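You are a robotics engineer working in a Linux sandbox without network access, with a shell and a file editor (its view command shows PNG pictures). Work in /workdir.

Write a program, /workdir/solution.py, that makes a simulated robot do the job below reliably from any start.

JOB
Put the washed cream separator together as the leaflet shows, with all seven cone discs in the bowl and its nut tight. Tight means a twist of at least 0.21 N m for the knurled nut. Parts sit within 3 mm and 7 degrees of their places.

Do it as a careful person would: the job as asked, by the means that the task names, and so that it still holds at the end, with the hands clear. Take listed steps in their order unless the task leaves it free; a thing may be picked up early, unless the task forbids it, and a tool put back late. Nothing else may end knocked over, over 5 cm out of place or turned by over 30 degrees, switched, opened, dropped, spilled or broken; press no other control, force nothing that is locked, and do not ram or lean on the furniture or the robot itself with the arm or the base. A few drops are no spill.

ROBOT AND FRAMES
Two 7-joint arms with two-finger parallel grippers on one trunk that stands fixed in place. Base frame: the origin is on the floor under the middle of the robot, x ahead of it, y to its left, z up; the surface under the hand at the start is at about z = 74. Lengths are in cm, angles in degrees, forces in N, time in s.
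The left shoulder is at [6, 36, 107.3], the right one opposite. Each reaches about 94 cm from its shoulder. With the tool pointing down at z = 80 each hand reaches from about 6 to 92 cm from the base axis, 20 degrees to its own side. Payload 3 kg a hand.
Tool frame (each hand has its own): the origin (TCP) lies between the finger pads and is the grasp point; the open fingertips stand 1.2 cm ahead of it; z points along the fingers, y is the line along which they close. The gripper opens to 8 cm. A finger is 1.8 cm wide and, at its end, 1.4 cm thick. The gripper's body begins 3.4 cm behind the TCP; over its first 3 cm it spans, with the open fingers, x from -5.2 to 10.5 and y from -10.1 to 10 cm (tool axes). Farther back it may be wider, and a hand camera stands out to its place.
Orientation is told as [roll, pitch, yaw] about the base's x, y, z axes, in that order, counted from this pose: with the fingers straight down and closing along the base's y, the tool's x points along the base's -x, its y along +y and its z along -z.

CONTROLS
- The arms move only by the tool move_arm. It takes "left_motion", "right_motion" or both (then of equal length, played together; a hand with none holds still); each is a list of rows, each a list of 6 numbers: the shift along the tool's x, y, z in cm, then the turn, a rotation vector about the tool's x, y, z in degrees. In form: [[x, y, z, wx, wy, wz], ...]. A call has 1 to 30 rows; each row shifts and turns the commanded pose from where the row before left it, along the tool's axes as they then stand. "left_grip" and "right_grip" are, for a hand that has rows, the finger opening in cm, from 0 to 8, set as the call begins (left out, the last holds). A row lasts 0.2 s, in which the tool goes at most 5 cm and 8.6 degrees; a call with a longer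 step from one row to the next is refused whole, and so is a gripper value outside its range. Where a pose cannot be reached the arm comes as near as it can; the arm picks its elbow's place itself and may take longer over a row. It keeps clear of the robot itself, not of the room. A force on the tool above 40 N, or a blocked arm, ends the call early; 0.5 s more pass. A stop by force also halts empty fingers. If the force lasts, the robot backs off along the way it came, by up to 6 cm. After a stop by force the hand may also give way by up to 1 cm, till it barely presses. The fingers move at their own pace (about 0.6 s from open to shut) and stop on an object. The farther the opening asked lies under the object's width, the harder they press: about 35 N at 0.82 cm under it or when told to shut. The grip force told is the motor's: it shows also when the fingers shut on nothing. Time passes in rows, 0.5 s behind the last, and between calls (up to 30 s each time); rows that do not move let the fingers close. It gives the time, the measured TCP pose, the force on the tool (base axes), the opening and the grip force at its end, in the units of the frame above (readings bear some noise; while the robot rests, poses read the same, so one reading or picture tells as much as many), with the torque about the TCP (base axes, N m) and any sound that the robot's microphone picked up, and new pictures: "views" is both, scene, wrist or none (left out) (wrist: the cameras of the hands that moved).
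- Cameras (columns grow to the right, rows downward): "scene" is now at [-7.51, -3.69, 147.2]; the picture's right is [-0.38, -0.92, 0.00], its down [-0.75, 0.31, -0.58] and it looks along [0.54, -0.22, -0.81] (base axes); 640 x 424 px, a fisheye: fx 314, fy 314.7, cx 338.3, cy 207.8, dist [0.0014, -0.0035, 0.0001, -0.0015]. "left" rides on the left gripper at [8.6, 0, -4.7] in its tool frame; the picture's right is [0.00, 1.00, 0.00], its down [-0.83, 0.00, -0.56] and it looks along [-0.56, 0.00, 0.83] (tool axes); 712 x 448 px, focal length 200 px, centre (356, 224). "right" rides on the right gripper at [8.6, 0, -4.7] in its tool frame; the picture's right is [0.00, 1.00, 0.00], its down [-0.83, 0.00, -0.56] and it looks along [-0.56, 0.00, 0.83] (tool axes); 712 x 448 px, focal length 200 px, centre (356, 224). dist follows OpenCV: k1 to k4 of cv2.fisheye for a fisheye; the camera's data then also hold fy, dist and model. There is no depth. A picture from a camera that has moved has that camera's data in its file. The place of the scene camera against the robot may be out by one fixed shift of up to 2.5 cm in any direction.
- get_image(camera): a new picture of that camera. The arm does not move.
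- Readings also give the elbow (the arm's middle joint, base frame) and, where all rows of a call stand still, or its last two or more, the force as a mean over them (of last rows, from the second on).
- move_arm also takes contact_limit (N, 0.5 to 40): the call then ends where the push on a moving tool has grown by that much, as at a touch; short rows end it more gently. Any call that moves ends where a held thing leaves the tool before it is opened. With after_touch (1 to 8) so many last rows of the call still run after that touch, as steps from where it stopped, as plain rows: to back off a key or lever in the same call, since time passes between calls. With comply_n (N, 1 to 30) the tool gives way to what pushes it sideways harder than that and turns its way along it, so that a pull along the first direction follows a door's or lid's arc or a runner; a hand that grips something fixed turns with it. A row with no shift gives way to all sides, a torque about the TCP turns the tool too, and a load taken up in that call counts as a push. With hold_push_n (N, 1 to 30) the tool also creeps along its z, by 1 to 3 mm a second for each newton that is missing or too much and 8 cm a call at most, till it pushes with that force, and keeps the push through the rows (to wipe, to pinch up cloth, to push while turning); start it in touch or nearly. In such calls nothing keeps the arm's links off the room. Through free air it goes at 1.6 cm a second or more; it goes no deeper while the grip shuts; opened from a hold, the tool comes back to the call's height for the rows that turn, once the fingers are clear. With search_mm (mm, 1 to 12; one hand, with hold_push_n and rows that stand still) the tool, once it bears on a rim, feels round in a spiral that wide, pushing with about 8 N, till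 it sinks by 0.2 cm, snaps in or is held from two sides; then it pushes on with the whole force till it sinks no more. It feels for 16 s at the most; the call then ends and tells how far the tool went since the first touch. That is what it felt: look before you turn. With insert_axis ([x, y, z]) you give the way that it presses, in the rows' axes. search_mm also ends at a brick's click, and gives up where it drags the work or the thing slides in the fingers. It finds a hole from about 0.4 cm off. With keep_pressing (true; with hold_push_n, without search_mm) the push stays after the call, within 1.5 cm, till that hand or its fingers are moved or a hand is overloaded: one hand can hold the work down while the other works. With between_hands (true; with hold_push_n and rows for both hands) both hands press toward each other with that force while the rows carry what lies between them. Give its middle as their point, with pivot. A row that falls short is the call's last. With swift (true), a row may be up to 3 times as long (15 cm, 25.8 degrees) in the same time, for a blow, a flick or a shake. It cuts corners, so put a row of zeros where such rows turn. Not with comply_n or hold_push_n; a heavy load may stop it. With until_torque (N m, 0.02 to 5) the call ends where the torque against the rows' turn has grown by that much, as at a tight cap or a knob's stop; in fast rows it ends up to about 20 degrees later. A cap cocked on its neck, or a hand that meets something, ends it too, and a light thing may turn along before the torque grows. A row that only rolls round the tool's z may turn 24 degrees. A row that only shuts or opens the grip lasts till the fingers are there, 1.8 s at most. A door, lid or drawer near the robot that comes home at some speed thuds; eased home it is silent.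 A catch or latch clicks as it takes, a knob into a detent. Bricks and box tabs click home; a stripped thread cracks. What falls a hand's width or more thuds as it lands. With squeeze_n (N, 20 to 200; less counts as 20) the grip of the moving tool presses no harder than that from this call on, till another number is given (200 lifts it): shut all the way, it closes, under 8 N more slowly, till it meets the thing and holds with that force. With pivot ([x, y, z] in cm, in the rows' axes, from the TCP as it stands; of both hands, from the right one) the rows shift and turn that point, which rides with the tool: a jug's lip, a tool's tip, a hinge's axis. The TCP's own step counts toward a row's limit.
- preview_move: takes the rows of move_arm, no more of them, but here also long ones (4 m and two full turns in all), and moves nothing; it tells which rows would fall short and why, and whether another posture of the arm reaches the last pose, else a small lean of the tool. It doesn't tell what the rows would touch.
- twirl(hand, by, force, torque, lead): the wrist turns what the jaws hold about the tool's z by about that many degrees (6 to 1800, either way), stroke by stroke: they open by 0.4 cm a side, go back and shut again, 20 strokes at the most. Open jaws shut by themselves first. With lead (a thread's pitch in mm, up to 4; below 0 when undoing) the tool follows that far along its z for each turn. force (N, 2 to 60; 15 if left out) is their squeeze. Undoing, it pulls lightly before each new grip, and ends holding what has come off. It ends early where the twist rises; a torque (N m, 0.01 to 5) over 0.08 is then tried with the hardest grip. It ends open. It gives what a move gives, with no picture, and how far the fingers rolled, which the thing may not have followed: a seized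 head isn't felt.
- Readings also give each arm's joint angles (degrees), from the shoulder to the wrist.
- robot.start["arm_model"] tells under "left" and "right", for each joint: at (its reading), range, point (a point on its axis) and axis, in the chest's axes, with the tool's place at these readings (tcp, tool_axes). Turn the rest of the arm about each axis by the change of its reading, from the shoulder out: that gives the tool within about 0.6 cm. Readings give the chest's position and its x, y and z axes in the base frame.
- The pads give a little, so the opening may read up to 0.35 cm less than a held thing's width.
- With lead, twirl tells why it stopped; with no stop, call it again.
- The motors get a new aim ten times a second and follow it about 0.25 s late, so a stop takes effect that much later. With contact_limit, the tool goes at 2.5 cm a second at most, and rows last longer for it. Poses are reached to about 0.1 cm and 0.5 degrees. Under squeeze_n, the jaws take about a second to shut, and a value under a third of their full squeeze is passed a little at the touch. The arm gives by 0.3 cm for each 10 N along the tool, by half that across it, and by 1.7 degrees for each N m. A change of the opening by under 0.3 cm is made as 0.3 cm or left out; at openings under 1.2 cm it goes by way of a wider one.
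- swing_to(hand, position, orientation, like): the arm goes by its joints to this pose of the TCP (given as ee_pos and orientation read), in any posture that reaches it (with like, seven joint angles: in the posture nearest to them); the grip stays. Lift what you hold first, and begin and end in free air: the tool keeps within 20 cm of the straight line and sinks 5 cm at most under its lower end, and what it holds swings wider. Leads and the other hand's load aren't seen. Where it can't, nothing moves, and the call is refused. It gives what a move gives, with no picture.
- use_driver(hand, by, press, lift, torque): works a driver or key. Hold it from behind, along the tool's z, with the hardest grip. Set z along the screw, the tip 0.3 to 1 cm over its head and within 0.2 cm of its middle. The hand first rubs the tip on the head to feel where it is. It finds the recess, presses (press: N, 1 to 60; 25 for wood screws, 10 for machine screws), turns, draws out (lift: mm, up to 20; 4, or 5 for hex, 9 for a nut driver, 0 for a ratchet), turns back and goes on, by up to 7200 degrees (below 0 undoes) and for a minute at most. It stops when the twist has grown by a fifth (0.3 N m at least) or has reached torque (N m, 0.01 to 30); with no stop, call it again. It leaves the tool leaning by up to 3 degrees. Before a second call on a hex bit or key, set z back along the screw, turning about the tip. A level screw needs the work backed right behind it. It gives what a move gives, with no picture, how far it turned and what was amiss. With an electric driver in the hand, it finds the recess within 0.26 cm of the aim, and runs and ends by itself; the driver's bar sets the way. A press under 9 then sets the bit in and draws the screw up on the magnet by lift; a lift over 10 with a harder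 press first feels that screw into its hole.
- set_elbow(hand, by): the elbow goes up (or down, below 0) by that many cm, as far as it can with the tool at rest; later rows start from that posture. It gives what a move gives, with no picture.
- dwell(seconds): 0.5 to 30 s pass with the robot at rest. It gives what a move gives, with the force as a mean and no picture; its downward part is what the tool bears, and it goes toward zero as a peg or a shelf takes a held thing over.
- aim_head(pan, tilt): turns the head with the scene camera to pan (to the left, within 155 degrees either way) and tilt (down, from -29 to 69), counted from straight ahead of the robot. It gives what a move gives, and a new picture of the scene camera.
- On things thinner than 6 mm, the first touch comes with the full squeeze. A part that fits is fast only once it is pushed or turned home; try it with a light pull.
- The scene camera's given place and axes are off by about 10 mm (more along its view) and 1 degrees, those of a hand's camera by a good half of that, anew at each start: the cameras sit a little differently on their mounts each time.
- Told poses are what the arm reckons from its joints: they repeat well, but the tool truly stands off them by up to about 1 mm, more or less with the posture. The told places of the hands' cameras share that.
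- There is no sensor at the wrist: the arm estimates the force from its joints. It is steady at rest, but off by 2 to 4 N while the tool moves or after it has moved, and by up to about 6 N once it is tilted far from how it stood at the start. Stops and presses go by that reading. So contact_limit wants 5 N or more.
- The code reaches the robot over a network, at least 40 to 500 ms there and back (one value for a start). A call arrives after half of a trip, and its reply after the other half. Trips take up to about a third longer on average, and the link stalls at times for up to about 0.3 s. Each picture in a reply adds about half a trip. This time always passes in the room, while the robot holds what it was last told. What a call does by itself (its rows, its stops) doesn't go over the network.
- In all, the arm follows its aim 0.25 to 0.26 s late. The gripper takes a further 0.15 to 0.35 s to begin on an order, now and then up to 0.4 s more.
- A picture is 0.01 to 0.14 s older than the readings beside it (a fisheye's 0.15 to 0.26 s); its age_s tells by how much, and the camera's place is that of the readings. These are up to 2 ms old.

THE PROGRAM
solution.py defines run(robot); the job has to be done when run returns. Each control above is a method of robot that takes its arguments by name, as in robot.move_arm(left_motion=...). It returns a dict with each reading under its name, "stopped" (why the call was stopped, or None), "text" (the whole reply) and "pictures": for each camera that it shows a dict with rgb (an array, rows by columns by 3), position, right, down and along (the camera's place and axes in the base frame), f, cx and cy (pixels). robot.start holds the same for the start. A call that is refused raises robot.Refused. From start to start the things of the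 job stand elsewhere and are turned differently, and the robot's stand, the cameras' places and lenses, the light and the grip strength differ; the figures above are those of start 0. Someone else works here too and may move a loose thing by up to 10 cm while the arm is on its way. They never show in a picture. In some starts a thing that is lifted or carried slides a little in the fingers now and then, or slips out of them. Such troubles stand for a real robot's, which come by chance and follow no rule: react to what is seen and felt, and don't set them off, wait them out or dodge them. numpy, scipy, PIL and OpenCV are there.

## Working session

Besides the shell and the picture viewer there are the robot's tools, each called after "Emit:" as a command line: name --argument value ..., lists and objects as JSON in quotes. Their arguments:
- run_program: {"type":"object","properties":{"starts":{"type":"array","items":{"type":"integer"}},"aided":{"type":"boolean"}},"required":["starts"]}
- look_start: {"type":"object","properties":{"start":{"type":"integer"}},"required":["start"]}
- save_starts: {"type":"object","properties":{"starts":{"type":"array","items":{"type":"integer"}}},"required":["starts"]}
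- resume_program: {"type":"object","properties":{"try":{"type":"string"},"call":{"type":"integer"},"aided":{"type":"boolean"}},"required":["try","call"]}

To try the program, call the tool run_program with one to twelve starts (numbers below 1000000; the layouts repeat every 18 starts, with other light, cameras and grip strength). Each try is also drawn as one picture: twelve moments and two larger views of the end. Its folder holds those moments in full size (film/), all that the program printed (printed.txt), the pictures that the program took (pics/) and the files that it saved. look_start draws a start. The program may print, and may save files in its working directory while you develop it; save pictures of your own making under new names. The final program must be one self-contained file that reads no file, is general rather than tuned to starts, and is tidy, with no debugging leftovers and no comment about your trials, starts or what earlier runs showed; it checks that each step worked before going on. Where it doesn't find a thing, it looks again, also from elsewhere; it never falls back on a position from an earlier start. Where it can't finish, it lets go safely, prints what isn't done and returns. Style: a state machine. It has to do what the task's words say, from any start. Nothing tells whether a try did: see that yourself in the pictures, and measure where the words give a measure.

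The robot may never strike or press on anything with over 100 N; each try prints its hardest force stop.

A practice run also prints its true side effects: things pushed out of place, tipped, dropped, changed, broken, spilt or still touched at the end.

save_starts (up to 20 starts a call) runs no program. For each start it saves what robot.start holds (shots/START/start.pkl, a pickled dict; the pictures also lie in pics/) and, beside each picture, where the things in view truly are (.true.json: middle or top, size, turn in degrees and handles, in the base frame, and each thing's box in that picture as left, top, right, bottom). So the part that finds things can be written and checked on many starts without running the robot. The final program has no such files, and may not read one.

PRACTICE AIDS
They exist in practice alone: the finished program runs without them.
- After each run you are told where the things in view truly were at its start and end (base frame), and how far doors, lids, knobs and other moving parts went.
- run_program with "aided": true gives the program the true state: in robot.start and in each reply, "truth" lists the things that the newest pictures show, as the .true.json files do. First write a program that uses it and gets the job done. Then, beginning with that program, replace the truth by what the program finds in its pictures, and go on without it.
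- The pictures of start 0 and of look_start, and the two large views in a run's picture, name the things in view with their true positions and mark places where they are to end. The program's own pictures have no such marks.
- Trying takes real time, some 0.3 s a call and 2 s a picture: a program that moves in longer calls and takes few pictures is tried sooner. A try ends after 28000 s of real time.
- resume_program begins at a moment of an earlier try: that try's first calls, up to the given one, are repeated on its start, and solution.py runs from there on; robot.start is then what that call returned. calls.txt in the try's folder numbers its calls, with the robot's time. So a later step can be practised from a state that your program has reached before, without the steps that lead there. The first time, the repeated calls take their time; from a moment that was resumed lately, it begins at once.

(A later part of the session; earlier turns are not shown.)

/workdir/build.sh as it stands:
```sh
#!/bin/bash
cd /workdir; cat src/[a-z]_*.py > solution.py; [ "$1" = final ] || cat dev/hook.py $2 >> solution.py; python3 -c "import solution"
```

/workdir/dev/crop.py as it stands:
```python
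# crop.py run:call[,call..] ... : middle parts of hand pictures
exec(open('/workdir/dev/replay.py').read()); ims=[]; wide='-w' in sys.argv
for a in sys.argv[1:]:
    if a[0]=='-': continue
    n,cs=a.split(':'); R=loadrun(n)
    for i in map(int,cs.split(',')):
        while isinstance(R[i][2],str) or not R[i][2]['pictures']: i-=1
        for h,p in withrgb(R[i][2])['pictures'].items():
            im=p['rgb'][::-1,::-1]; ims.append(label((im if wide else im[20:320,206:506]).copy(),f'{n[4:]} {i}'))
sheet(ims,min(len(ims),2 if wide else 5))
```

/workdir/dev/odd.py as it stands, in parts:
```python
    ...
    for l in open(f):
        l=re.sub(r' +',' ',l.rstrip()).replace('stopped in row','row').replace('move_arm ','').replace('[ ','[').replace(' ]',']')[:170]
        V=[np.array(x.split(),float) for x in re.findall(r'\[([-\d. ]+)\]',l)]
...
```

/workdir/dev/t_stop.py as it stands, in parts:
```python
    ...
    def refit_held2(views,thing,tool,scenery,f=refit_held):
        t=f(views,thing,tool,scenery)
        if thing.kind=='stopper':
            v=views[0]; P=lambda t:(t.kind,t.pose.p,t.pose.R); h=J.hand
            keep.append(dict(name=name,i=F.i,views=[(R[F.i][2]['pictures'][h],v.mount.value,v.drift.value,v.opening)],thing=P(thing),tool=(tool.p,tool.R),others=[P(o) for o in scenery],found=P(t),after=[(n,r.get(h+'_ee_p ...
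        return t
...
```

Emit:
run_program --starts '[0,1,3,7,9,10,12,15]' --aided true

```text
start 0: the program ran to its end; ended at 717 s after 389 calls; force stops 0; side effects: none; picture: runs/028_start0/film.png
truly, at the start (base frame, cm): bowl base middle [80.5, -8.8, 78.6], turned 111.0 degrees; rubber ring middle [77.5, 14.2, 76.1], turned -61.0 degrees; cone disc middle [64.1, 23.9, 77.0], turned -108.0 degrees; cone disc middle [61.8, 17.0, 77.0], turned -108.0 degrees; cone disc middle [59.5, 10.2, 77.0], turned -108.0 degrees; cone disc middle [57.3, 3.4, 77.0], turned -108.0 degrees; cone disc middle [56.8, 26.3, 77.0], turned -108.0 degrees; cone disc middle [54.6, 19.4, 77.0], turned -108.0 degrees; cone disc middle [52.3, 12.6, 77.0], turned -108.0 degrees; necked disc middle [50.1, 5.7, 77.4], turned -108.0 degrees; bowl hood middle [59.2, 36.0, 77.0], turned 12.0 degrees; milk spout middle [76.2, -28.6, 76.8], turned -152.0 degrees; cream spout middle [57.3, -28.6, 76.2], turned -104.0 degrees; float chamber middle [62.6, -48.4, 75.7], turned 15.0 degrees; float middle [44.6, -14.8, 74.8], turned -1.0 degrees; milk vat middle [83.7, -47.9, 77.1], turned -72.0 degrees
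truly, at the end (base frame, cm): cone disc middle [62.8, 5.1, 75.5], turned -86.0 degrees; cone disc middle [56.8, 26.2, 77.0], turned -108.0 degrees; cone disc middle [54.6, 19.4, 77.0], turned -108.0 degrees; cone disc middle [52.3, 12.6, 77.0], turned -108.0 degrees; necked disc middle [50.0, 5.7, 77.4], turned -108.0 degrees; bowl hood middle [59.2, 36.0, 77.0], turned 12.0 degrees; milk spout middle [64.2, -5.2, 82.7], turned 135.0 degrees; cream spout middle [64.2, -8.8, 87.1], turned -134.0 degrees; float chamber middle [66.0, -7.0, 90.3], turned -2.0 degrees; float middle [44.6, -14.8, 74.8], turned -1.0 degrees; milk vat middle [65.9, -7.1, 94.4], turned -94.0 degrees; vat stopper middle [66.1, -7.2, 96.0], turned -69.0 degrees; knurled nut middle [54.4, -6.8, 74.6], turned -153.0 degrees
The separator is put together, but its nut was not felt tight.
MB 282 real 1040 cpu 95 ['lost -> find #78 w 1.15', 'find -> judge #96 w 8.00', 'judge -> choose #96 w 8.00', 'lost -> find #124 w 6.60', 'find -> judge #142 w 8.00', 'judge -> choose #142 w 8.00', 'lost -> find #165 w 6.60', 'find -> judge #183 w 7.98', 'judge -> choose #183 w 7.98', 'grasp -> find #194 w 6.49', 'find -> judge #212 w 7.98', 'judge -> choose #212 w 7.98', 'grasp -> choose #236 w 6.51', 'lost -> find #249 w 6.62', 'find -> judge #267 w 8.00', 'judge -> choose #267 w 8.00']

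start 1: the program ran to its end; ended at 1376 s after 798 calls; force stops 0; side effects: separator tap on the floor; picture: runs/028_start1/film.png
truly, at the start (base frame, cm): bowl base middle [45.5, -3.4, 78.6], turned 160.0 degrees; rubber ring middle [67.6, 22.8, 76.1], turned -99.0 degrees; cone disc middle [52.8, 32.0, 77.0], turned -89.0 degrees; cone disc middle [52.9, 24.8, 77.0], turned -89.0 degrees; cone disc middle [53.0, 17.6, 77.0], turned -89.0 degrees; cone disc middle [53.1, 10.4, 77.0], turned -89.0 degrees; cone disc middle [45.2, 31.9, 77.0], turned -89.0 degrees; cone disc middle [45.3, 24.7, 77.0], turned -89.0 degrees; cone disc middle [45.4, 17.5, 77.0], turned -89.0 degrees; necked disc middle [45.5, 10.3, 77.4], turned -89.0 degrees; bowl hood middle [63.7, 40.6, 77.0], turned -91.0 degrees; milk spout middle [62.7, -20.6, 76.8], turned -139.0 degrees; cream spout middle [48.4, -20.9, 76.2], turned -123.0 degrees; float chamber middle [57.7, -37.7, 75.7], turned 90.0 degrees; float middle [69.7, -2.1, 74.8], turned 68.0 degrees; milk vat middle [74.0, -42.3, 77.1], turned -112.0 degrees
truly, at the end (base frame, cm): bowl base middle [55.8, -2.3, 84.7], turned 180.0 degrees; cone disc middle [65.6, 21.9, 76.2], turned -165.0 degrees; cone disc middle [63.5, 17.1, 75.8], turned -88.0 degrees; cone disc middle [45.2, 31.9, 77.0], turned -89.0 degrees; cone disc middle [45.3, 24.7, 77.0], turned -89.0 degrees; cone disc middle [55.8, -2.1, 83.7], turned -84.0 degrees; necked disc middle [45.5, 10.3, 77.4], turned -89.0 degrees; bowl hood middle [63.7, 40.6, 77.0], turned -91.0 degrees; milk spout middle [53.1, 1.0, 81.9], turned 151.0 degrees; cream spout middle [52.9, -4.3, 85.3], turned -144.0 degrees; float chamber middle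 [55.6, -17.4, 75.7], turned -138.0 degrees; float middle [69.7, -2.1, 74.8], turned 68.0 degrees; milk vat middle [48.2, -23.8, 78.8], turned -18.0 degrees; knurled nut middle [48.0, 38.8, 74.6], turned -128.0 degrees; draining board middle [49.2, 21.2, 76.2], turned -89.0 degrees
Stopped: the stopper is not to be found. Not done: stopper.
MB 301 real 2296 cpu 197 ['lost -> find #60 w 1.22', 'find -> judge #78 w 8.01', 'judge -> choose #78 w 8.01', 'grasp -> find #87 w 1.29', 'find -> judge #105 w 8.01', 'judge -> choose #105 w 8.01', 'grasp -> find #116 w 1.34', 'find -> judge #134 w 8.01', 'judge -> choose #134 w 8.01', 'grasp -> find #143 w 1.28', 'find -> judge #161 w 7.96', 'judge -> choose #161 w 7.96', 'grasp -> find #170 w 1.34', 'find -> judge #188 w 8.01', 'judge -> choose #188 w 8.01', 'grasp -> find #197 w 1.29', 'find -> judge #215 w 8.01', 'judge -> choose #215 w 8.01', 'grasp -> find #226 w 1.29', 'find -> judge #244 w 8.01', 'judge -> choose #244 w 8.01', 'grasp -> find #253 w 1.29', 'find -> judge #271 w 8.01', 'judge -> choose #271 w 8.01', 'grasp -> find #282 w 1.33', 'find -> judge #300 w 7.96', 'judge -> choose #300 w 7.96', 'grasp -> find #309 w 1.34', 'find -> judge #327 w 7.97', 'judge -> choose #327 w 7.97', 'grasp -> find #336 w 1.33', 'find -> judge #354 w 8.01', 'judge -> choose #354 w 8.01', 'lost -> find #382 w 6.61', 'find -> judge #400 w 8.01', 'judge -> choose #400 w 8.01', 'lost -> find #424 w 6.60', 'find -> judge #442 w 8.01', 'judge -> choose #442 w 8.01', 'lost -> find #465 w 6.56', 'find -> judge #483 w 7.96', 'judge -> choose #483 w 7.96', 'check -> find #658 w 7.99']

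start 3: the program ran to its end; ended at 969 s after 520 calls; force stops 0; side effects: none; picture: runs/028_start3/film.png
truly, at the start (base frame, cm): bowl base middle [65.6, 2.8, 78.6], turned 129.0 degrees; rubber ring middle [63.7, 22.3, 76.1], turned -89.0 degrees; cone disc middle [47.5, 39.0, 77.0], turned -85.0 degrees; cone disc middle [48.1, 31.9, 77.0], turned -85.0 degrees; cone disc middle [48.7, 24.7, 77.0], turned -85.0 degrees; cone disc middle [49.3, 17.5, 77.0], turned -85.0 degrees; cone disc middle [39.9, 38.4, 77.0], turned -85.0 degrees; cone disc middle [40.5, 31.2, 77.0], turned -85.0 degrees; cone disc middle [41.1, 24.0, 77.0], turned -85.0 degrees; necked disc middle [41.8, 16.9, 77.4], turned -85.0 degrees; bowl hood middle [60.8, 39.3, 77.0], turned 86.0 degrees; milk spout middle [61.6, -15.1, 76.8], turned -73.0 degrees; cream spout middle [42.3, -26.1, 76.2], turned -91.0 degrees; float chamber middle [38.9, -43.8, 75.7], turned 48.0 degrees; float middle [32.0, -6.6, 74.8], turned 128.0 degrees; milk vat middle [59.3, -36.1, 77.1], turned 113.0 degrees
truly, at the end (base frame, cm): cone disc middle [54.2, 35.9, 74.8], turned -52.0 degrees; cone disc middle [47.0, 14.0, 75.5], turned -141.0 degrees; cone disc middle [39.9, 39.3, 77.0], turned -83.0 degrees; cone disc middle [36.7, 27.7, 75.5], turned -53.0 degrees; necked disc middle [42.7, 17.9, 77.4], turned -83.0 degrees; bowl hood middle [60.8, 39.3, 77.0], turned 86.0 degrees; milk spout middle [49.3, -0.2, 82.7], turned 135.0 degrees; cream spout middle [49.4, -3.6, 87.1], turned -135.0 degrees; float chamber middle [51.1, -2.0, 90.3], turned 63.0 degrees; float middle [32.0, -6.6, 74.8], turned 128.0 degrees; milk vat middle [51.1, -2.1, 94.4], turned -146.0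 degrees; vat stopper middle [51.2, -2.1, 96.0], turned -119.0 degrees; knurled nut middle [42.7, -1.8, 74.6], turned 121.0 degrees; draining board middle [45.1, 29.1, 76.2], turned -83.0 degrees
The separator is put together, but its nut was not felt tight.
MB 282 real 1290 cpu 133 ['approach -> find #37 w 5.00', 'find -> judge #56 w 8.00', 'judge -> choose #56 w 8.00', 'lost -> find #105 w 1.20', 'find -> judge #123 w 8.00', 'judge -> choose #123 w 8.00', 'approach -> find #128 w 1.35', 'find -> judge #147 w 1.35', 'judge -> choose #147 w 1.35', 'approach -> find #153 w 1.35', 'find -> judge #172 w 1.35', 'judge -> choose #172 w 1.35', 'lost -> find #200 w 6.58', 'find -> judge #218 w 7.97', 'judge -> choose #218 w 7.97', 'grasp -> find #229 w 6.50', 'find -> judge #247 w 8.00', 'judge -> choose #247 w 8.00', 'approach -> find #250 w 6.50', 'find -> judge #268 w 8.00', 'judge -> choose #268 w 8.00', 'approach -> find #284 w 6.56', 'find -> judge #302 w 7.96', 'judge -> choose #302 w 7.96', 'lost -> find #312 w 6.56', 'find -> judge #330 w 7.96', 'judge -> choose #330 w 7.96', 'approach -> find #346 w 6.59', 'find -> judge #364 w 7.99', 'judge -> choose #364 w 7.99', 'lost -> find #375 w 6.56', 'find -> judge #401 w 6.56', 'judge -> choose #401 w 6.56']

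start 7: the program ran to its end; ended at 600 s after 341 calls; force stops 0; side effects: none; picture: runs/028_start7/film.png
truly, at the start (base frame, cm): bowl base middle [80.1, -9.1, 78.6], turned -82.0 degrees; rubber ring middle [76.3, 20.0, 76.1], turned -96.0 degrees; cone disc middle [65.1, 30.8, 77.0], turned -92.0 degrees; cone disc middle [64.8, 23.6, 77.0], turned -92.0 degrees; cone disc middle [64.5, 16.4, 77.0], turned -92.0 degrees; cone disc middle [64.2, 9.2, 77.0], turned -92.0 degrees; cone disc middle [57.5, 31.1, 77.0], turned -92.0 degrees; cone disc middle [57.2, 23.9, 77.0], turned -92.0 degrees; cone disc middle [56.9, 16.7, 77.0], turned -92.0 degrees; necked disc middle [56.6, 9.5, 77.4], turned -92.0 degrees; bowl hood middle [73.1, 42.2, 77.0], turned -158.0 degrees; milk spout middle [75.9, -22.3, 76.8], turned 168.0 degrees; cream spout middle [52.5, -20.6, 76.2], turned -156.0 degrees; float chamber middle [56.6, -50.8, 75.7], turned 160.0 degrees; float middle [52.2, -7.1, 74.8], turned -9.0 degrees; milk vat middle [77.1, -43.8, 77.1], turned -86.0 degrees
truly, at the end (base frame, cm): cone disc middle [75.7, 16.9, 76.4], turned -124.0 degrees; cone disc middle [65.2, 3.4, 75.3], turned -107.0 degrees; cone disc middle [57.4, 31.0, 77.0], turned -92.0 degrees; cone disc middle [50.4, 20.0, 74.8], turned -62.0 degrees; necked disc middle [56.6, 9.4, 77.4], turned -92.0 degrees; bowl hood middle [73.1, 42.2, 77.0], turned -158.0 degrees; milk spout middle [64.3, -5.3, 82.7], turned 135.0 degrees; cream spout middle [64.3, -8.8, 87.1], turned -135.0 degrees; float chamber middle [66.0, -7.0, 90.3], turned 137.0 degrees; float middle [52.2, -7.1, 74.8], turned -9.0 degrees; milk vat middle [66.1, -7.0, 94.4], turned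 -50.0 degrees; vat stopper middle [66.2, -7.1, 96.0], turned -126.0 degrees; knurled nut middle [48.2, 7.4, 74.6], turned -121.0 degrees
The separator is put together, but its nut was not felt tight.
MB 286 real 982 cpu 86 ['lost -> find #75 w 1.41', 'find -> judge #93 w 7.97', 'judge -> choose #93 w 7.97', 'lost -> find #123 w 6.59', 'find -> judge #141 w 7.99', 'judge -> choose #141 w 7.99', 'lost -> find #164 w 6.62', 'find -> judge #182 w 7.99', 'judge -> choose #182 w 7.99', 'lost -> find #205 w 6.59', 'find -> judge #223 w 7.99', 'judge -> choose #223 w 7.99']

start 9: the program ran to its end; ended at 1150 s after 636 calls; force stops 0; side effects: none; picture: runs/028_start9/film.png
truly, at the start (base frame, cm): bowl base middle [81.3, -21.2, 78.6], turned -37.0 degrees; rubber ring middle [80.3, -1.8, 76.1], turned -55.0 degrees; cone disc middle [56.2, 23.3, 77.0], turned -79.0 degrees; cone disc middle [57.6, 16.2, 77.0], turned -79.0 degrees; cone disc middle [58.9, 9.1, 77.0], turned -79.0 degrees; cone disc middle [60.3, 2.1, 77.0], turned -79.0 degrees; cone disc middle [48.7, 21.8, 77.0], turned -79.0 degrees; cone disc middle [50.1, 14.7, 77.0], turned -79.0 degrees; cone disc middle [51.5, 7.7, 77.0], turned -79.0 degrees; necked disc middle [52.8, 0.6, 77.4], turned -79.0 degrees; bowl hood middle [83.1, 22.2, 77.0], turned 96.0 degrees; milk spout middle [69.4, -36.1, 76.8], turned 91.0 degrees; cream spout middle [52.8, -34.5, 76.2], turned -48.0 degrees; float chamber middle [61.8, -58.8, 75.7], turned -145.0 degrees; float middle [57.2, -13.8, 74.8], turned 5.0 degrees; milk vat middle [85.7, -45.7, 77.1], turned -16.0 degrees
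truly, at the end (base frame, cm): bowl base middle [66.0, -17.0, 84.6], turned 0.0 degrees; rubber ring middle [66.0, -17.0, 81.6], turned -62.0 degrees; cone disc middle [56.2, 23.3, 77.0], turned -79.0 degrees; cone disc middle [57.6, 16.2, 77.0], turned -79.0 degrees; cone disc middle [66.0, -17.0, 83.3], turned -137.0 degrees; cone disc middle [46.9, 5.6, 75.4], turned 3.0 degrees; cone disc middle [48.7, 21.8, 77.0], turned -79.0 degrees; cone disc middle [66.0, -17.0, 83.7], turned -109.0 degrees; cone disc middle [66.0, -17.0, 82.9], turned -107.0 degrees; necked disc middle [52.8, 0.6, 77.4], turned -79.0 degrees; bowl hood middle [83.1, 22.2, 77.0], turned 96.0 degrees; milk spout middle [64.2, -15.1, 82.7], turned 135.0 degrees; cream spout middle [64.3, -18.7, 87.1], turned -135.0 degrees; float chamber middle [66.0, -17.0, 90.3], turned -146.0 degrees; float middle [57.2, -13.8, 74.8], turned 5.0 degrees; milk vat middle [66.0, -17.0, 94.4], turned -68.0 degrees
The separator is put together, but its nut was not felt tight.
MB 281 real 1448 cpu 141 ['grasp -> choose #41 w 5.05', 'approach -> find #46 w 5.05', 'find -> judge #64 w 8.00', 'judge -> choose #64 w 8.00', 'lost -> find #95 w 1.25', 'find -> judge #113 w 7.96', 'judge -> choose #113 w 7.96', 'grasp -> find #122 w 1.27', 'find -> judge #140 w 8.00', 'judge -> choose #140 w 8.00', 'grasp -> find #149 w 1.27', 'find -> judge #167 w 8.00', 'judge -> choose #167 w 8.00', 'grasp -> find #176 w 1.30', 'find -> judge #194 w 7.96', 'judge -> choose #194 w 7.96', 'grasp -> find #203 w 1.33', 'find -> judge #221 w 8.00', 'judge -> choose #221 w 8.00', 'grasp -> find #230 w 1.34', 'find -> judge #248 w 8.00', 'judge -> choose #248 w 8.00', 'grasp -> find #257 w 1.27', 'find -> judge #275 w 8.00', 'judge -> choose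 #275 w 8.00', 'grasp -> find #284 w 1.27', 'find -> judge #302 w 7.96', 'judge -> choose #302 w 7.96', 'grasp -> find #311 w 1.32', 'find -> judge #329 w 8.00', 'judge -> choose #329 w 8.00', 'grasp -> find #338 w 1.29', 'find -> judge #356 w 8.00', 'judge -> choose #356 w 8.00', 'lost -> find #384 w 6.57', 'find -> judge #403 w 6.57', 'judge -> choose #403 w 6.57', 'lost -> find #427 w 6.57', 'find -> judge #445 w 7.97', 'judge -> choose #445 w 7.97', 'approach -> find #448 w 6.47', 'find -> judge #467 w 6.47', 'judge -> choose #467 w 6.47', 'lost -> find #493 w 6.58', 'find -> judge #512 w 6.58', 'judge -> choose #512 w 6.58']

start 10: the program ran to its end; ended at 764 s after 428 calls; force stops 0; side effects: none; picture: runs/028_start10/film.png
truly, at the start (base frame, cm): bowl base middle [66.6, -8.2, 78.6], turned -89.0 degrees; rubber ring middle [62.3, 18.6, 76.1], turned -95.0 degrees; cone disc middle [46.1, 29.2, 77.0], turned -90.0 degrees; cone disc middle [46.1, 22.0, 77.0], turned -90.0 degrees; cone disc middle [46.0, 14.8, 77.0], turned -90.0 degrees; cone disc middle [46.0, 7.6, 77.0], turned -90.0 degrees; cone disc middle [38.5, 29.3, 77.0], turned -90.0 degrees; cone disc middle [38.5, 22.1, 77.0], turned -90.0 degrees; cone disc middle [38.4, 14.9, 77.0], turned -90.0 degrees; necked disc middle [38.4, 7.7, 77.4], turned -90.0 degrees; bowl hood middle [50.5, 38.7, 77.0], turned 66.0 degrees; milk spout middle [66.1, -27.3, 76.8], turned -70.0 degrees; cream spout middle [45.3, -28.2, 76.2], turned -116.0 degrees; float chamber middle [34.7, -45.5, 75.7], turned -4.0 degrees; float middle [38.5, -11.1, 74.8], turned 87.0 degrees; milk vat middle [52.9, -49.1, 77.1], turned 152.0 degrees
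truly, at the end (base frame, cm): cone disc middle [46.0, 29.2, 77.0], turned -90.0 degrees; cone disc middle [32.2, 5.0, 74.8], turned -49.0 degrees; cone disc middle [38.4, 29.2, 77.0], turned -90.0 degrees; cone disc middle [34.1, 14.4, 75.6], turned 23.0 degrees; necked disc middle [38.4, 7.6, 77.4], turned -90.0 degrees; bowl hood middle [50.5, 38.7, 77.0], turned 66.0 degrees; milk spout middle [49.3, -5.3, 82.7], turned 135.0 degrees; cream spout middle [49.2, -8.8, 87.1], turned -135.0 degrees; float chamber middle [50.8, -7.1, 90.3], turned 27.0 degrees; float middle [38.5, -11.1, 74.8], turned 87.0 degrees; milk vat middle [50.8, -7.0, 94.4], turned 123.0 degrees; vat stopper middle [50.7, -7.0, 96.0], turned -133.0 degrees; knurled nut middle [31.6, 18.8, 74.6], turned 27.0 degrees; draining board middle [42.2, 18.4, 76.2], turned -90.0 degrees
The separator is put together, but its nut was not felt tight.
MB 286 real 1105 cpu 115 ['lost -> find #59 w 1.38', 'find -> judge #77 w 8.00', 'judge -> choose #77 w 8.00', 'lost -> find #104 w 6.55', 'find -> judge #122 w 7.95', 'judge -> choose #122 w 7.95', 'lost -> find #145 w 6.60', 'find -> judge #172 w 8.00', 'judge -> choose #172 w 8.00', 'grasp -> find #183 w 6.50', 'find -> judge #201 w 8.00', 'judge -> choose #201 w 8.00', 'grasp -> find #212 w 6.53', 'find -> judge #230 w 8.00', 'judge -> choose #230 w 8.00', 'grasp -> find #241 w 6.53', 'find -> judge #259 w 8.00', 'judge -> choose #259 w 8.00', 'lost -> find #290 w 6.62', 'find -> judge #309 w 6.62', 'judge -> choose #309 w 6.62']

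start 12: the program ran to its end; ended at 867 s after 416 calls; force stops 0; side effects: none; picture: runs/028_start12/film.png
truly, at the start (base frame, cm): bowl base middle [77.7, -7.2, 79.6], turned -24.0 degrees; rubber ring middle [75.5, 3.3, 76.1], turned -96.0 degrees; cone disc middle [55.5, 18.8, 77.0], turned -88.0 degrees; cone disc middle [55.8, 11.6, 77.0], turned -88.0 degrees; cone disc middle [56.0, 4.4, 77.0], turned -88.0 degrees; cone disc middle [56.3, -2.8, 77.0], turned -88.0 degrees; cone disc middle [47.9, 18.5, 77.0], turned -88.0 degrees; cone disc middle [48.2, 11.3, 77.0], turned -88.0 degrees; cone disc middle [48.4, 4.1, 77.0], turned -88.0 degrees; necked disc middle [48.7, -3.1, 77.4], turned -88.0 degrees; bowl hood middle [71.8, 20.9, 77.0], turned -173.0 degrees; milk spout middle [75.7, -28.8, 76.8], turned 100.0 degrees; cream spout middle [50.1, -41.5, 76.2], turned 127.0 degrees; float chamber middle [50.6, -64.6, 75.7], turned -6.0 degrees; float middle [44.3, -23.3, 74.8], turned -4.0 degrees; milk vat middle [81.5, -52.6, 77.1], turned -148.0 degrees
truly, at the end (base frame, cm): cone disc middle [55.5, 18.8, 77.0], turned -88.0 degrees; cone disc middle [42.2, 4.0, 74.8], turned -159.0 degrees; cone disc middle [47.9, 18.5, 77.0], turned -88.0 degrees; cone disc middle [60.2, 6.6, 75.6], turned -53.0 degrees; necked disc middle [48.7, -3.1, 77.4], turned -88.0 degrees; bowl hood middle [71.8, 20.9, 77.0], turned -173.0 degrees; milk spout middle [59.1, -15.5, 82.7], turned 140.0 degrees; cream spout middle [59.3, -19.0, 87.1], turned -134.0 degrees; float chamber middle [61.1, -17.3, 90.3], turned 98.0 degrees; float middle [44.3, -23.3, 74.8], turned -4.0 degrees; milk vat middle [61.1, -17.4, 94.4], turned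 -145.0 degrees; vat stopper middle [60.9, -17.3, 96.0], turned -106.0 degrees; knurled nut middle [63.6, -30.1, 74.6], turned -34.0 degrees
The separator is put together, but its nut was not felt tight.
MB 288 real 1222 cpu 116 ['lost -> find #61 w 1.40', 'find -> judge #79 w 7.98', 'judge -> choose #79 w 7.98', 'lost -> find #107 w 6.58', 'find -> judge #126 w 6.58', 'judge -> choose #126 w 6.58', 'lost -> find #150 w 6.58', 'find -> judge #169 w 6.58', 'judge -> choose #169 w 6.58', 'lost -> find #193 w 6.65', 'find -> judge #212 w 6.65', 'judge -> choose #212 w 6.65', 'carry -> lost #268 w 0.00', 'lost -> find #270 w 1.29', 'find -> judge #332 w 7.98', 'judge -> choose #332 w 7.98', 'inspect -> inspect #415 w 3.22']

start 15: the program ran to its end; ended at 736 s after 402 calls; force stops 0; side effects: none; picture: runs/028_start15/film.png
truly, at the start (base frame, cm): bowl base middle [66.3, -2.8, 78.6], turned 75.0 degrees; rubber ring middle [58.9, 7.4, 76.1], turned -90.0 degrees; cone disc middle [41.5, 23.2, 77.0], turned -70.0 degrees; cone disc middle [43.9, 16.5, 77.0], turned -70.0 degrees; cone disc middle [46.4, 9.7, 77.0], turned -70.0 degrees; cone disc middle [48.8, 2.9, 77.0], turned -70.0 degrees; cone disc middle [34.3, 20.7, 77.0], turned -70.0 degrees; cone disc middle [36.8, 13.9, 77.0], turned -70.0 degrees; cone disc middle [39.2, 7.1, 77.0], turned -70.0 degrees; necked disc middle [41.6, 0.3, 77.4], turned -70.0 degrees; bowl hood middle [76.5, 21.4, 77.0], turned 67.0 degrees; milk spout middle [55.6, -40.8, 76.8], turned -165.0 degrees; cream spout middle [39.1, -37.6, 76.2], turned -86.0 degrees; float chamber middle [40.4, -62.3, 75.7], turned 76.0 degrees; float middle [35.4, -9.0, 74.8], turned 130.0 degrees; milk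 vat middle [64.1, -61.8, 77.1], turned -22.0 degrees
truly, at the end (base frame, cm): bowl base middle [51.0, -17.0, 84.6], turned 88.0 degrees; rubber ring middle [56.5, 10.0, 75.6], turned -126.0 degrees; cone disc middle [41.5, 23.2, 77.0], turned -70.0 degrees; cone disc middle [43.9, 16.5, 77.0], turned -70.0 degrees; cone disc middle [46.4, 9.7, 77.0], turned -70.0 degrees; cone disc middle [48.8, 2.9, 77.0], turned -70.0 degrees; cone disc middle [34.3, 20.7, 77.0], turned -70.0 degrees; cone disc middle [36.8, 13.9, 77.0], turned -70.0 degrees; cone disc middle [39.2, 7.1, 77.0], turned -70.0 degrees; necked disc middle [41.6, 0.3, 77.4], turned -70.0 degrees; bowl hood middle [76.5, 21.4, 77.0], turned 67.0 degrees; milk spout middle [55.6, -40.8, 76.8], turned -165.0 degrees; cream spout middle [39.1, -37.6, 76.2], turned -86.0 degrees; float chamber middle [40.4, -62.3, 75.7], turned 76.0 degrees; float middle [35.4, -9.0, 74.8], turned 130.0 degrees; milk vat middle [64.1, -61.8, 77.1], turned -22.0 degrees
Stopped: the rubber ring would not go into its place. Not done: rubber ring, cone disc, cone disc, cone disc, milk spout, cream spout, float chamber, milk vat, stopper.
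MB 281 real 900 cpu 91 ['lost -> find #64 w 1.33', 'find -> judge #82 w 7.99', 'judge -> choose #82 w 7.99', 'grasp -> find #92 w 1.26', 'find -> judge #111 w 1.26', 'judge -> choose #111 w 1.26', 'grasp -> find #121 w 1.26', 'find -> judge #140 w 1.26', 'judge -> choose #140 w 1.26', 'grasp -> find #150 w 1.26', 'find -> judge #169 w 1.26', 'judge -> choose #169 w 1.26', 'grasp -> find #179 w 1.26', 'find -> judge #198 w 1.26', 'judge -> choose #198 w 1.26', 'grasp -> find #208 w 1.26', 'find -> judge #227 w 1.26', 'judge -> choose #227 w 1.26', 'grasp -> find #237 w 1.26', 'find -> judge #256 w 1.26', 'judge -> choose #256 w 1.26', 'grasp -> find #266 w 1.26', 'find -> judge #285 w 1.26', 'judge -> choose #285 w 1.26', 'grasp -> find #295 w 1.26', 'find -> judge #314 w 1.26', 'judge -> choose #314 w 1.26', 'grasp -> find #324 w 1.26', 'find -> judge #343 w 1.26', 'judge -> choose #343 w 1.26', 'grasp -> find #353 w 1.26', 'find -> judge #372 w 1.26', 'judge -> choose #372 w 1.26', 'grasp -> find #382 w 1.26', 'find -> judge #401 w 1.26', 'judge -> choose #401 w 1.26']
```

```bash
cd /workdir; export OMP_NUM_THREADS=1; ./build.sh; sq(){ sed -E 's/ +/ /g; s/stopped in row/row/; s/move_arm //; s/ t [0-9]+ real [0-9]+//; s/\((left|right) hand\)//' | cut -c1-150; }; for n in 1 12; do echo == $n; sed -n '/STEP 9 stopper/,$p' runs/028_start$n/log.txt | sq | head -24; done; for n in 0 3 7 9 10; do echo == $n; sed -n '/BIAS/,$p' runs/028_start$n/log.txt | grep -v TOUCH | sq | head -9; done; for n in 1 9 15; do echo == $n; sed -n '/LAID ring/,$p' runs/028_start$n/log.txt | grep -v '!!' | sq | head -11; done; python3 dev/crop.py 028_start1:81 028_start9:116 028_start15:86 028_start10:176 028_start0:187 028_start3:222,249,283
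```

```text
== 1
STEP 9 stopper try 1 #560 left across [68.61 29.53 75.05] -7/0 -38/0 cost 0.00 
 #561 refit stopper score 0.63 d [0.45 0.66 0. ] rot [-0. 0. 0.] 
 #566 refit vat score 0.58 d [-0.01 -0. 0. ] rot [-0. 0. 0.] err [ 0.16 -0.08 -0.01] truetilt 0
 #566 refit_held stopper score 0.58 d [-0.12 0.05 -0.04] rot [ 0.3 -0.7 -0. ] 
 #569 refit vat score 0.54 d [-0.01 -0. 0. ] rot [-0. 0. -0.] err [ 0.15 -0.08 -0.01] truetilt 0
 #569 refit_held stopper score 0.49 d [ 0. 0.01 -0.03] rot [-0.1 0.3 -0. ] 
 BIAS [-0.32 -0.09 0. ]
 #571 [ 55.73 -1.87 100.61] w 1.68 row 7 : TOUCH 
 #574 [ 55.55 -1.81 100.61] w 1.68 row 6 : TOUCH 
 #577 [ 55.78 -2.02 100.58] w 1.68 row 6 : TOUCH 
 #580 [ 55.6 -2.02 100.6 ] w 1.68 row 7 : TOUCH 
 #583 [ 55.73 -1.77 100.6 ] w 1.68 row 6 : TOUCH 
 #586 [ 55.49 -1.88 101.03] w 1.73 row 7 : TOUCH 
 #588 refit vat score 0.03 d [-0.53 0.58 0. ] rot [ 0. -0. -0.] err [ 3.62 -3.7 -0.01] truetilt 23
 #588 refit_held stopper score 0.54 d [ 1.29 0.06 -1.18] rot [-0.9 15.4 0. ] 
 #591 refit vat score 0.09 d [-0.45 -0.4 -0. ] rot [0. 0. 0.] err [ 2.6 -3.78 -0.42] truetilt 17
 #591 refit_held stopper score 0.46 d [-0.02 -0.01 0.02] rot [-0.2 -0.8 0. ] 
 #592 [ 56.63 -2.52 101.01] w 1.73 row 2 : TOUCH 
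 #593 [ 56.58 -2.51 100.98] w 1.73 row 5 : TOUCH 
 #594 [ 56.59 -2.48 101.01] w 1.73 row 2 : TOUCH 
 #595 [ 56.58 -2.55 100.98] w 1.73 row 5 : TOUCH 
 #596 [ 56.61 -2.47 101.01] w 1.73 row 2 : TOUCH 
 #597 [ 56.62 -2.48 101.01] w 1.73 row 3 : TOUCH 
 #598 [ 56.53 -2.53 100.98] w 1.73 row 2 : TOUCH 
== 12
STEP 9 stopper try 1 #362 left across [76.15 10.04 75.05] -22/8 -45/8 cost 4.83 
 #363 refit stopper score 0.60 d [-0.03 0.04 0. ] rot [ 0. 0. -0.] 
 #368 refit vat score 0.63 d [-0.01 0.02 0.01] rot [-0. 0. 0.] err [-0.02 -0.11 0. ] truetilt 0
 #368 refit_held stopper score 0.57 d [-0.13 -0.05 -0.02] rot [ 0.1 -0.7 -0. ] 
 #371 refit vat score 0.60 d [-0. 0.01 0.01] rot [-0. 0. 0.] err [-0.02 -0.09 -0. ] truetilt 0
 #371 refit_held stopper score 0.49 d [-0. -0.02 -0.01] rot [-0.2 -0.1 0. ] 
 BIAS [0.96 0.67 0. ]
 #373 [ 62.04 -17.2 100.62] w 1.68 row 7 : TOUCH 
 #376 [ 61.95 -17.12 100.62] w 1.68 row 7 : TOUCH 
 #379 [ 62.1 -17.25 100.62] w 1.68 row 7 : TOUCH 
 #382 [ 61.92 -17.31 100.6 ] w 1.68 row 7 : TOUCH 
 #385 [ 62.15 -17.08 100.62] w 1.68 row 6 : TOUCH 
 #388 [ 61.82 -16.92 100.62] w 1.68 row 7 : TOUCH 
 #390 refit vat score 0.63 d [-0. 0.01 0.01] rot [-0. 0. 0.] err [-0.03 -0.09 -0. ] truetilt 0
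 #390 refit_held stopper score 0.48 d [-0.02 -0.01 -0.01] rot [ 0. 0.2 -0. ] 
 #392 [ 60.84 -16.97 100.32] w 1.68 row 9 : TOUCH 
 #393 refit vat score 0.54 d [-0.01 0.02 0.01] rot [-0. 0. 0.] err [-0.03 -0.06 0. ] truetilt 0
 #393 refit_held stopper score 0.47 d [0.03 0.03 0. ] rot [-0. 0.3 0. ] 
 #395 refit vat score 0.57 d [ 0.22 -0.26 -0.03] rot [-0. 0. 0.] err [-0.11 -0.03 -0.04] truetilt 0
 #395 refit_held stopper score 0.45 d [ 0.01 0.01 -0. ] rot [-0.2 -0.3 0. ] 
 foot 0.00 xy [-0.13 0.18]
 #399 refit_seated stopper score 0.62 d [-0.08 0.08 -0.09] rot [-1.2 -1.2 -0. ] 
 !! inspect -> inspect #415 w 3.22
== 0
 BIAS [-0.61 0.38 0. ]
 #375 refit vat score 0.54 d [-0.01 -0.01 0. ] rot [0. 0. 0.] err [ 0.11 -0.01 -0.02] truetilt 0
 #375 refit_held stopper score 0.48 d [ 0.05 -0.05 -0.01] rot [ 0.2 0.3 -0. ] 
 #378 refit vat score 0.53 d [-0.01 -0. 0.01] rot [-0. 0. 0.] err [ 0.1 -0.02 -0.01] truetilt 0
 #378 refit_held stopper score 0.56 d [ 0. 0. -0.01] rot [-0. -0.1 0. ] 
 #380 refit vat score 0.56 d [-0. -0. -0.01] rot [-0. 0. 0.] err [ 0.09 -0.02 -0.03] truetilt 0
 #380 refit_held stopper score 0.56 d [ 0.22 -0.02 -0.05] rot [ 0. 3.5 -0. ] 
 foot 0.14 xy [-0.12 0.09]
 #384 refit_seated stopper score 0.63 d [ 0.1 -0.1 0.07] rot [ 1.4 1.5 -0. ] 
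== 3
 BIAS [-0.66 0.37 0. ]
 #506 refit vat score 0.57 d [ 0.01 -0.01 0.01] rot [0. 0. 0.] err [-0. -0.01 -0.01] truetilt 0
 #506 refit_held stopper score 0.51 d [ 0.04 -0.04 -0.01] rot [ 0.3 0.4 -0. ] 
 #509 refit vat score 0.51 d [-0. 0.01 0.03] rot [0. 0. 0.] err [-0.01 0.01 0. ] truetilt 0
 #509 refit_held stopper score 0.52 d [-0.02 0.01 -0.01] rot [-0.1 -0.6 -0. ] 
 #511 refit vat score 0.56 d [ 0.01 -0. 0.01] rot [0. 0. 0.] err [-0. 0.01 -0.02] truetilt 0
 #511 refit_held stopper score 0.54 d [ 0.22 -0.01 -0.25] rot [ 0. 1.8 -0. ] 
 foot 0.10 xy [-0.13 0.04]
 #515 refit_seated stopper score 0.60 d [ 0.02 -0.06 0.04] rot [ 0.8 0.4 -0. ] 
== 7
 BIAS [0.51 0.07 0. ]
 #330 refit vat score 0.53 d [ 0.02 -0.09 -0.02] rot [0. 0. 0.] err [-0.06 -0.1 -0.03] truetilt 0
 #330 refit_held stopper score 0.49 d [ 0.12 -0.07 -0.02] rot [-0.3 1.1 0. ] 
 #332 refit vat score 0.55 d [ 0.03 -0.05 -0. ] rot [0. 0.1 0. ] err [-0.03 -0.15 -0.02] truetilt 0
 #332 refit_held stopper score 0.52 d [ 0.02 -0.03 -0.02] rot [ 0.4 0.4 -0.1] 
 foot 0.05 xy [-0.04 0.01]
 #336 refit_seated stopper score 0.65 d [ 0.07 -0.06 -0.03] rot [0.9 1.2 0. ] 
== 9
 BIAS [ 0.87 -0.34 -0. ]
 #622 refit vat score 0.60 d [ 0. 0. -0.] rot [ 0. -0. 0.] err [ 0.16 0.05 -0.02] truetilt 0
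 #622 refit_held stopper score 0.49 d [ 0.01 0.03 -0.01] rot [-0.2 0.3 0. ] 
 #625 refit vat score 0.49 d [ 0. 0. -0.01] rot [ 0. 0. -0.1] err [ 0.16 0.05 -0.02] truetilt 0
 #625 refit_held stopper score 0.44 d [ 0.01 0. -0.01] rot [-0.2 0.4 0.1] 
 #627 refit vat score 0.45 d [ 0. -0. -0.] rot [-0. 0. -0.] err [ 0.16 0.04 -0.02] truetilt 0
 #627 refit_held stopper score 0.45 d [ 0.03 0.04 -0.01] rot [ 0. 0.7 -0. ] 
 foot -0.02 xy [ 0.02 -0. ]
 #631 refit_seated stopper score 0.52 d [ 0.01 -0.01 0. ] rot [ 0.1 0.1 -0. ] 
== 10
 BIAS [ 0.44 -0.13 -0. ]
 #417 refit vat score 0.48 d [ 0.04 -0.11 0.04] rot [0. 0. 0.] err [0.14 0.08 0.03] truetilt 0
 #417 refit_held stopper score 0.47 d [-0.01 -0.04 -0.01] rot [-0. 0.3 0. ] 
 #419 refit vat score 0.44 d [ 0. -0.06 0.01] rot [-0. 0. 0.] err [0.04 0.02 0. ] truetilt 0
 #419 refit_held stopper score 0.46 d [ 0.04 0.03 -0. ] rot [ 0. 0.9 -0. ] 
 foot 0.03 xy [-0.06 0.15]
 #423 refit_seated stopper score 0.65 d [ 0.02 0. -0.11] rot [ 0.1 0.2 -0. ] 
== 1
 LAID ring [71.14 22.56 75.6 ]
 #77 anyhow ring 3 at [70.78 22.56 75.25] -> [70.73 22.54 75.33] tilt 22 score 0.69 err [ 0.03 -0.06 -0.07] truetilt 22
STEP 1 ring try 2 #79 left inside [70.64 22.55 75.1 ] -28/15 -83/8 cost 7.48 
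 #82 refit ring score 0.69 d [0.01 0. 0.01] rot [-0.2 0.1 0.1] err [ 0.04 -0.06 -0.06] truetilt 22
 #84 [71.06 22.58 77.16] w 1.28 row 6 : TOUCH 
 #85 [71.06 22.59 77.15] w 1.28 row 4 : TOUCH 
 #104 anyhow ring 3 at [70.6 22.58 75.24] -> [70.73 22.54 75.34] tilt 22 score 0.70 err [ 0.03 -0.06 -0.06] truetilt 22
STEP 1 ring try 3 #106 left inside [70.63 22.55 75.1 ] -36/22 -38/0 cost 8.08 
 #109 refit ring score 0.70 d [ 0.01 -0.01 -0.03] rot [-0.1 0. 0.1] err [ 0.03 -0.07 -0.09] truetilt 22
 #112 [71.18 22.6 77.04] w 1.34 row 4 : TOUCH 
 #133 anyhow ring 3 at [70.58 22.55 75.25] -> [70.7 22.49 75.32] tilt 22 score 0.69 err [ 0.1 -0.11 -0.08] truetilt 22
== 9
 LAID ring [79.72 -4.13 75.6 ]
 #112 anyhow ring 3 at [80. -4.11 76.15] -> [80.03 -4.08 75.85] tilt 12 score 0.71 err [ 0.13 0.02 -0.05] truetilt 12
STEP 1 ring try 2 #114 right inside [80.02 -4.03 75.61] -31/10 -30/8 cost 9.37 
 #117 refit ring score 0.68 d [ 0.01 -0.01 -0.02] rot [ 0. -0.1 -0. ] err [ 0.14 0.01 -0.07] truetilt 12
 #119 [79.93 -4.36 77.4 ] w 1.27 row 7 : TOUCH 
 #120 [79.96 -4.34 77.39] w 1.27 row 2 : TOUCH 
 #139 anyhow ring 3 at [80.08 -4.1 76.14] -> [80.16 -4.11 75.84] tilt 12 score 0.69 err [ 0.16 -0.01 -0.06] truetilt 12
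STEP 1 ring try 3 #141 right inside [80.16 -4.06 75.59] 142/9 15/8 cost 10.20 
 #144 refit ring score 0.72 d [-0. 0.04 -0.02] rot [ 0.1 -0.3 -0.1] err [ 0.16 0.03 -0.08] truetilt 12
 #146 [80.02 -4.21 77.36] w 1.27 row 6 : TOUCH 
 #147 [80.04 -4.26 77.34] w 1.27 row 2 : TOUCH 
== 15
 LAID ring [56.89 10.14 75.6 ]
 #81 anyhow ring 3 at [57.11 10.14 75.26] -> [56.97 10.14 75.61] tilt 16 score 0.74 err [ 0.17 -0.06 -0.09] truetilt 17
STEP 1 ring try 2 #84 right inside [57.04 10.14 75.38] -166/16 22/0 cost 9.36 
 #87 refit ring score 0.77 d [-0.23 0.23 -0.03] rot [ 0.4 -0.1 0.2] err [-0.06 0.17 -0.11] truetilt 17
 #89 [56.4 10.52 77.24] w 1.26 row 6 : TOUCH 
 #90 [56.38 10.45 77.23] w 1.26 row 4 : TOUCH 
 #110 anyhow ring 3 at [57.12 10.06 75.26] -> [56.81 10.1 75.43] tilt 15 score 0.74 err [ 0.01 -0. -0.17] truetilt 16
STEP 1 ring try 3 #113 right inside [56.88 10.1 75.19] -173/23 22/8 cost 10.16 
 #116 refit ring score 0.79 d [-0.11 0.09 0.15] rot [-0.2 -0.7 -0.1] err [-0.1 0.09 -0.01] truetilt 16
 #118 [56.27 10.29 77.34] w 1.26 row 6 : TOUCH 
 #119 [56.26 10.24 77.34] w 1.29 row 4 : TOUCH 
```

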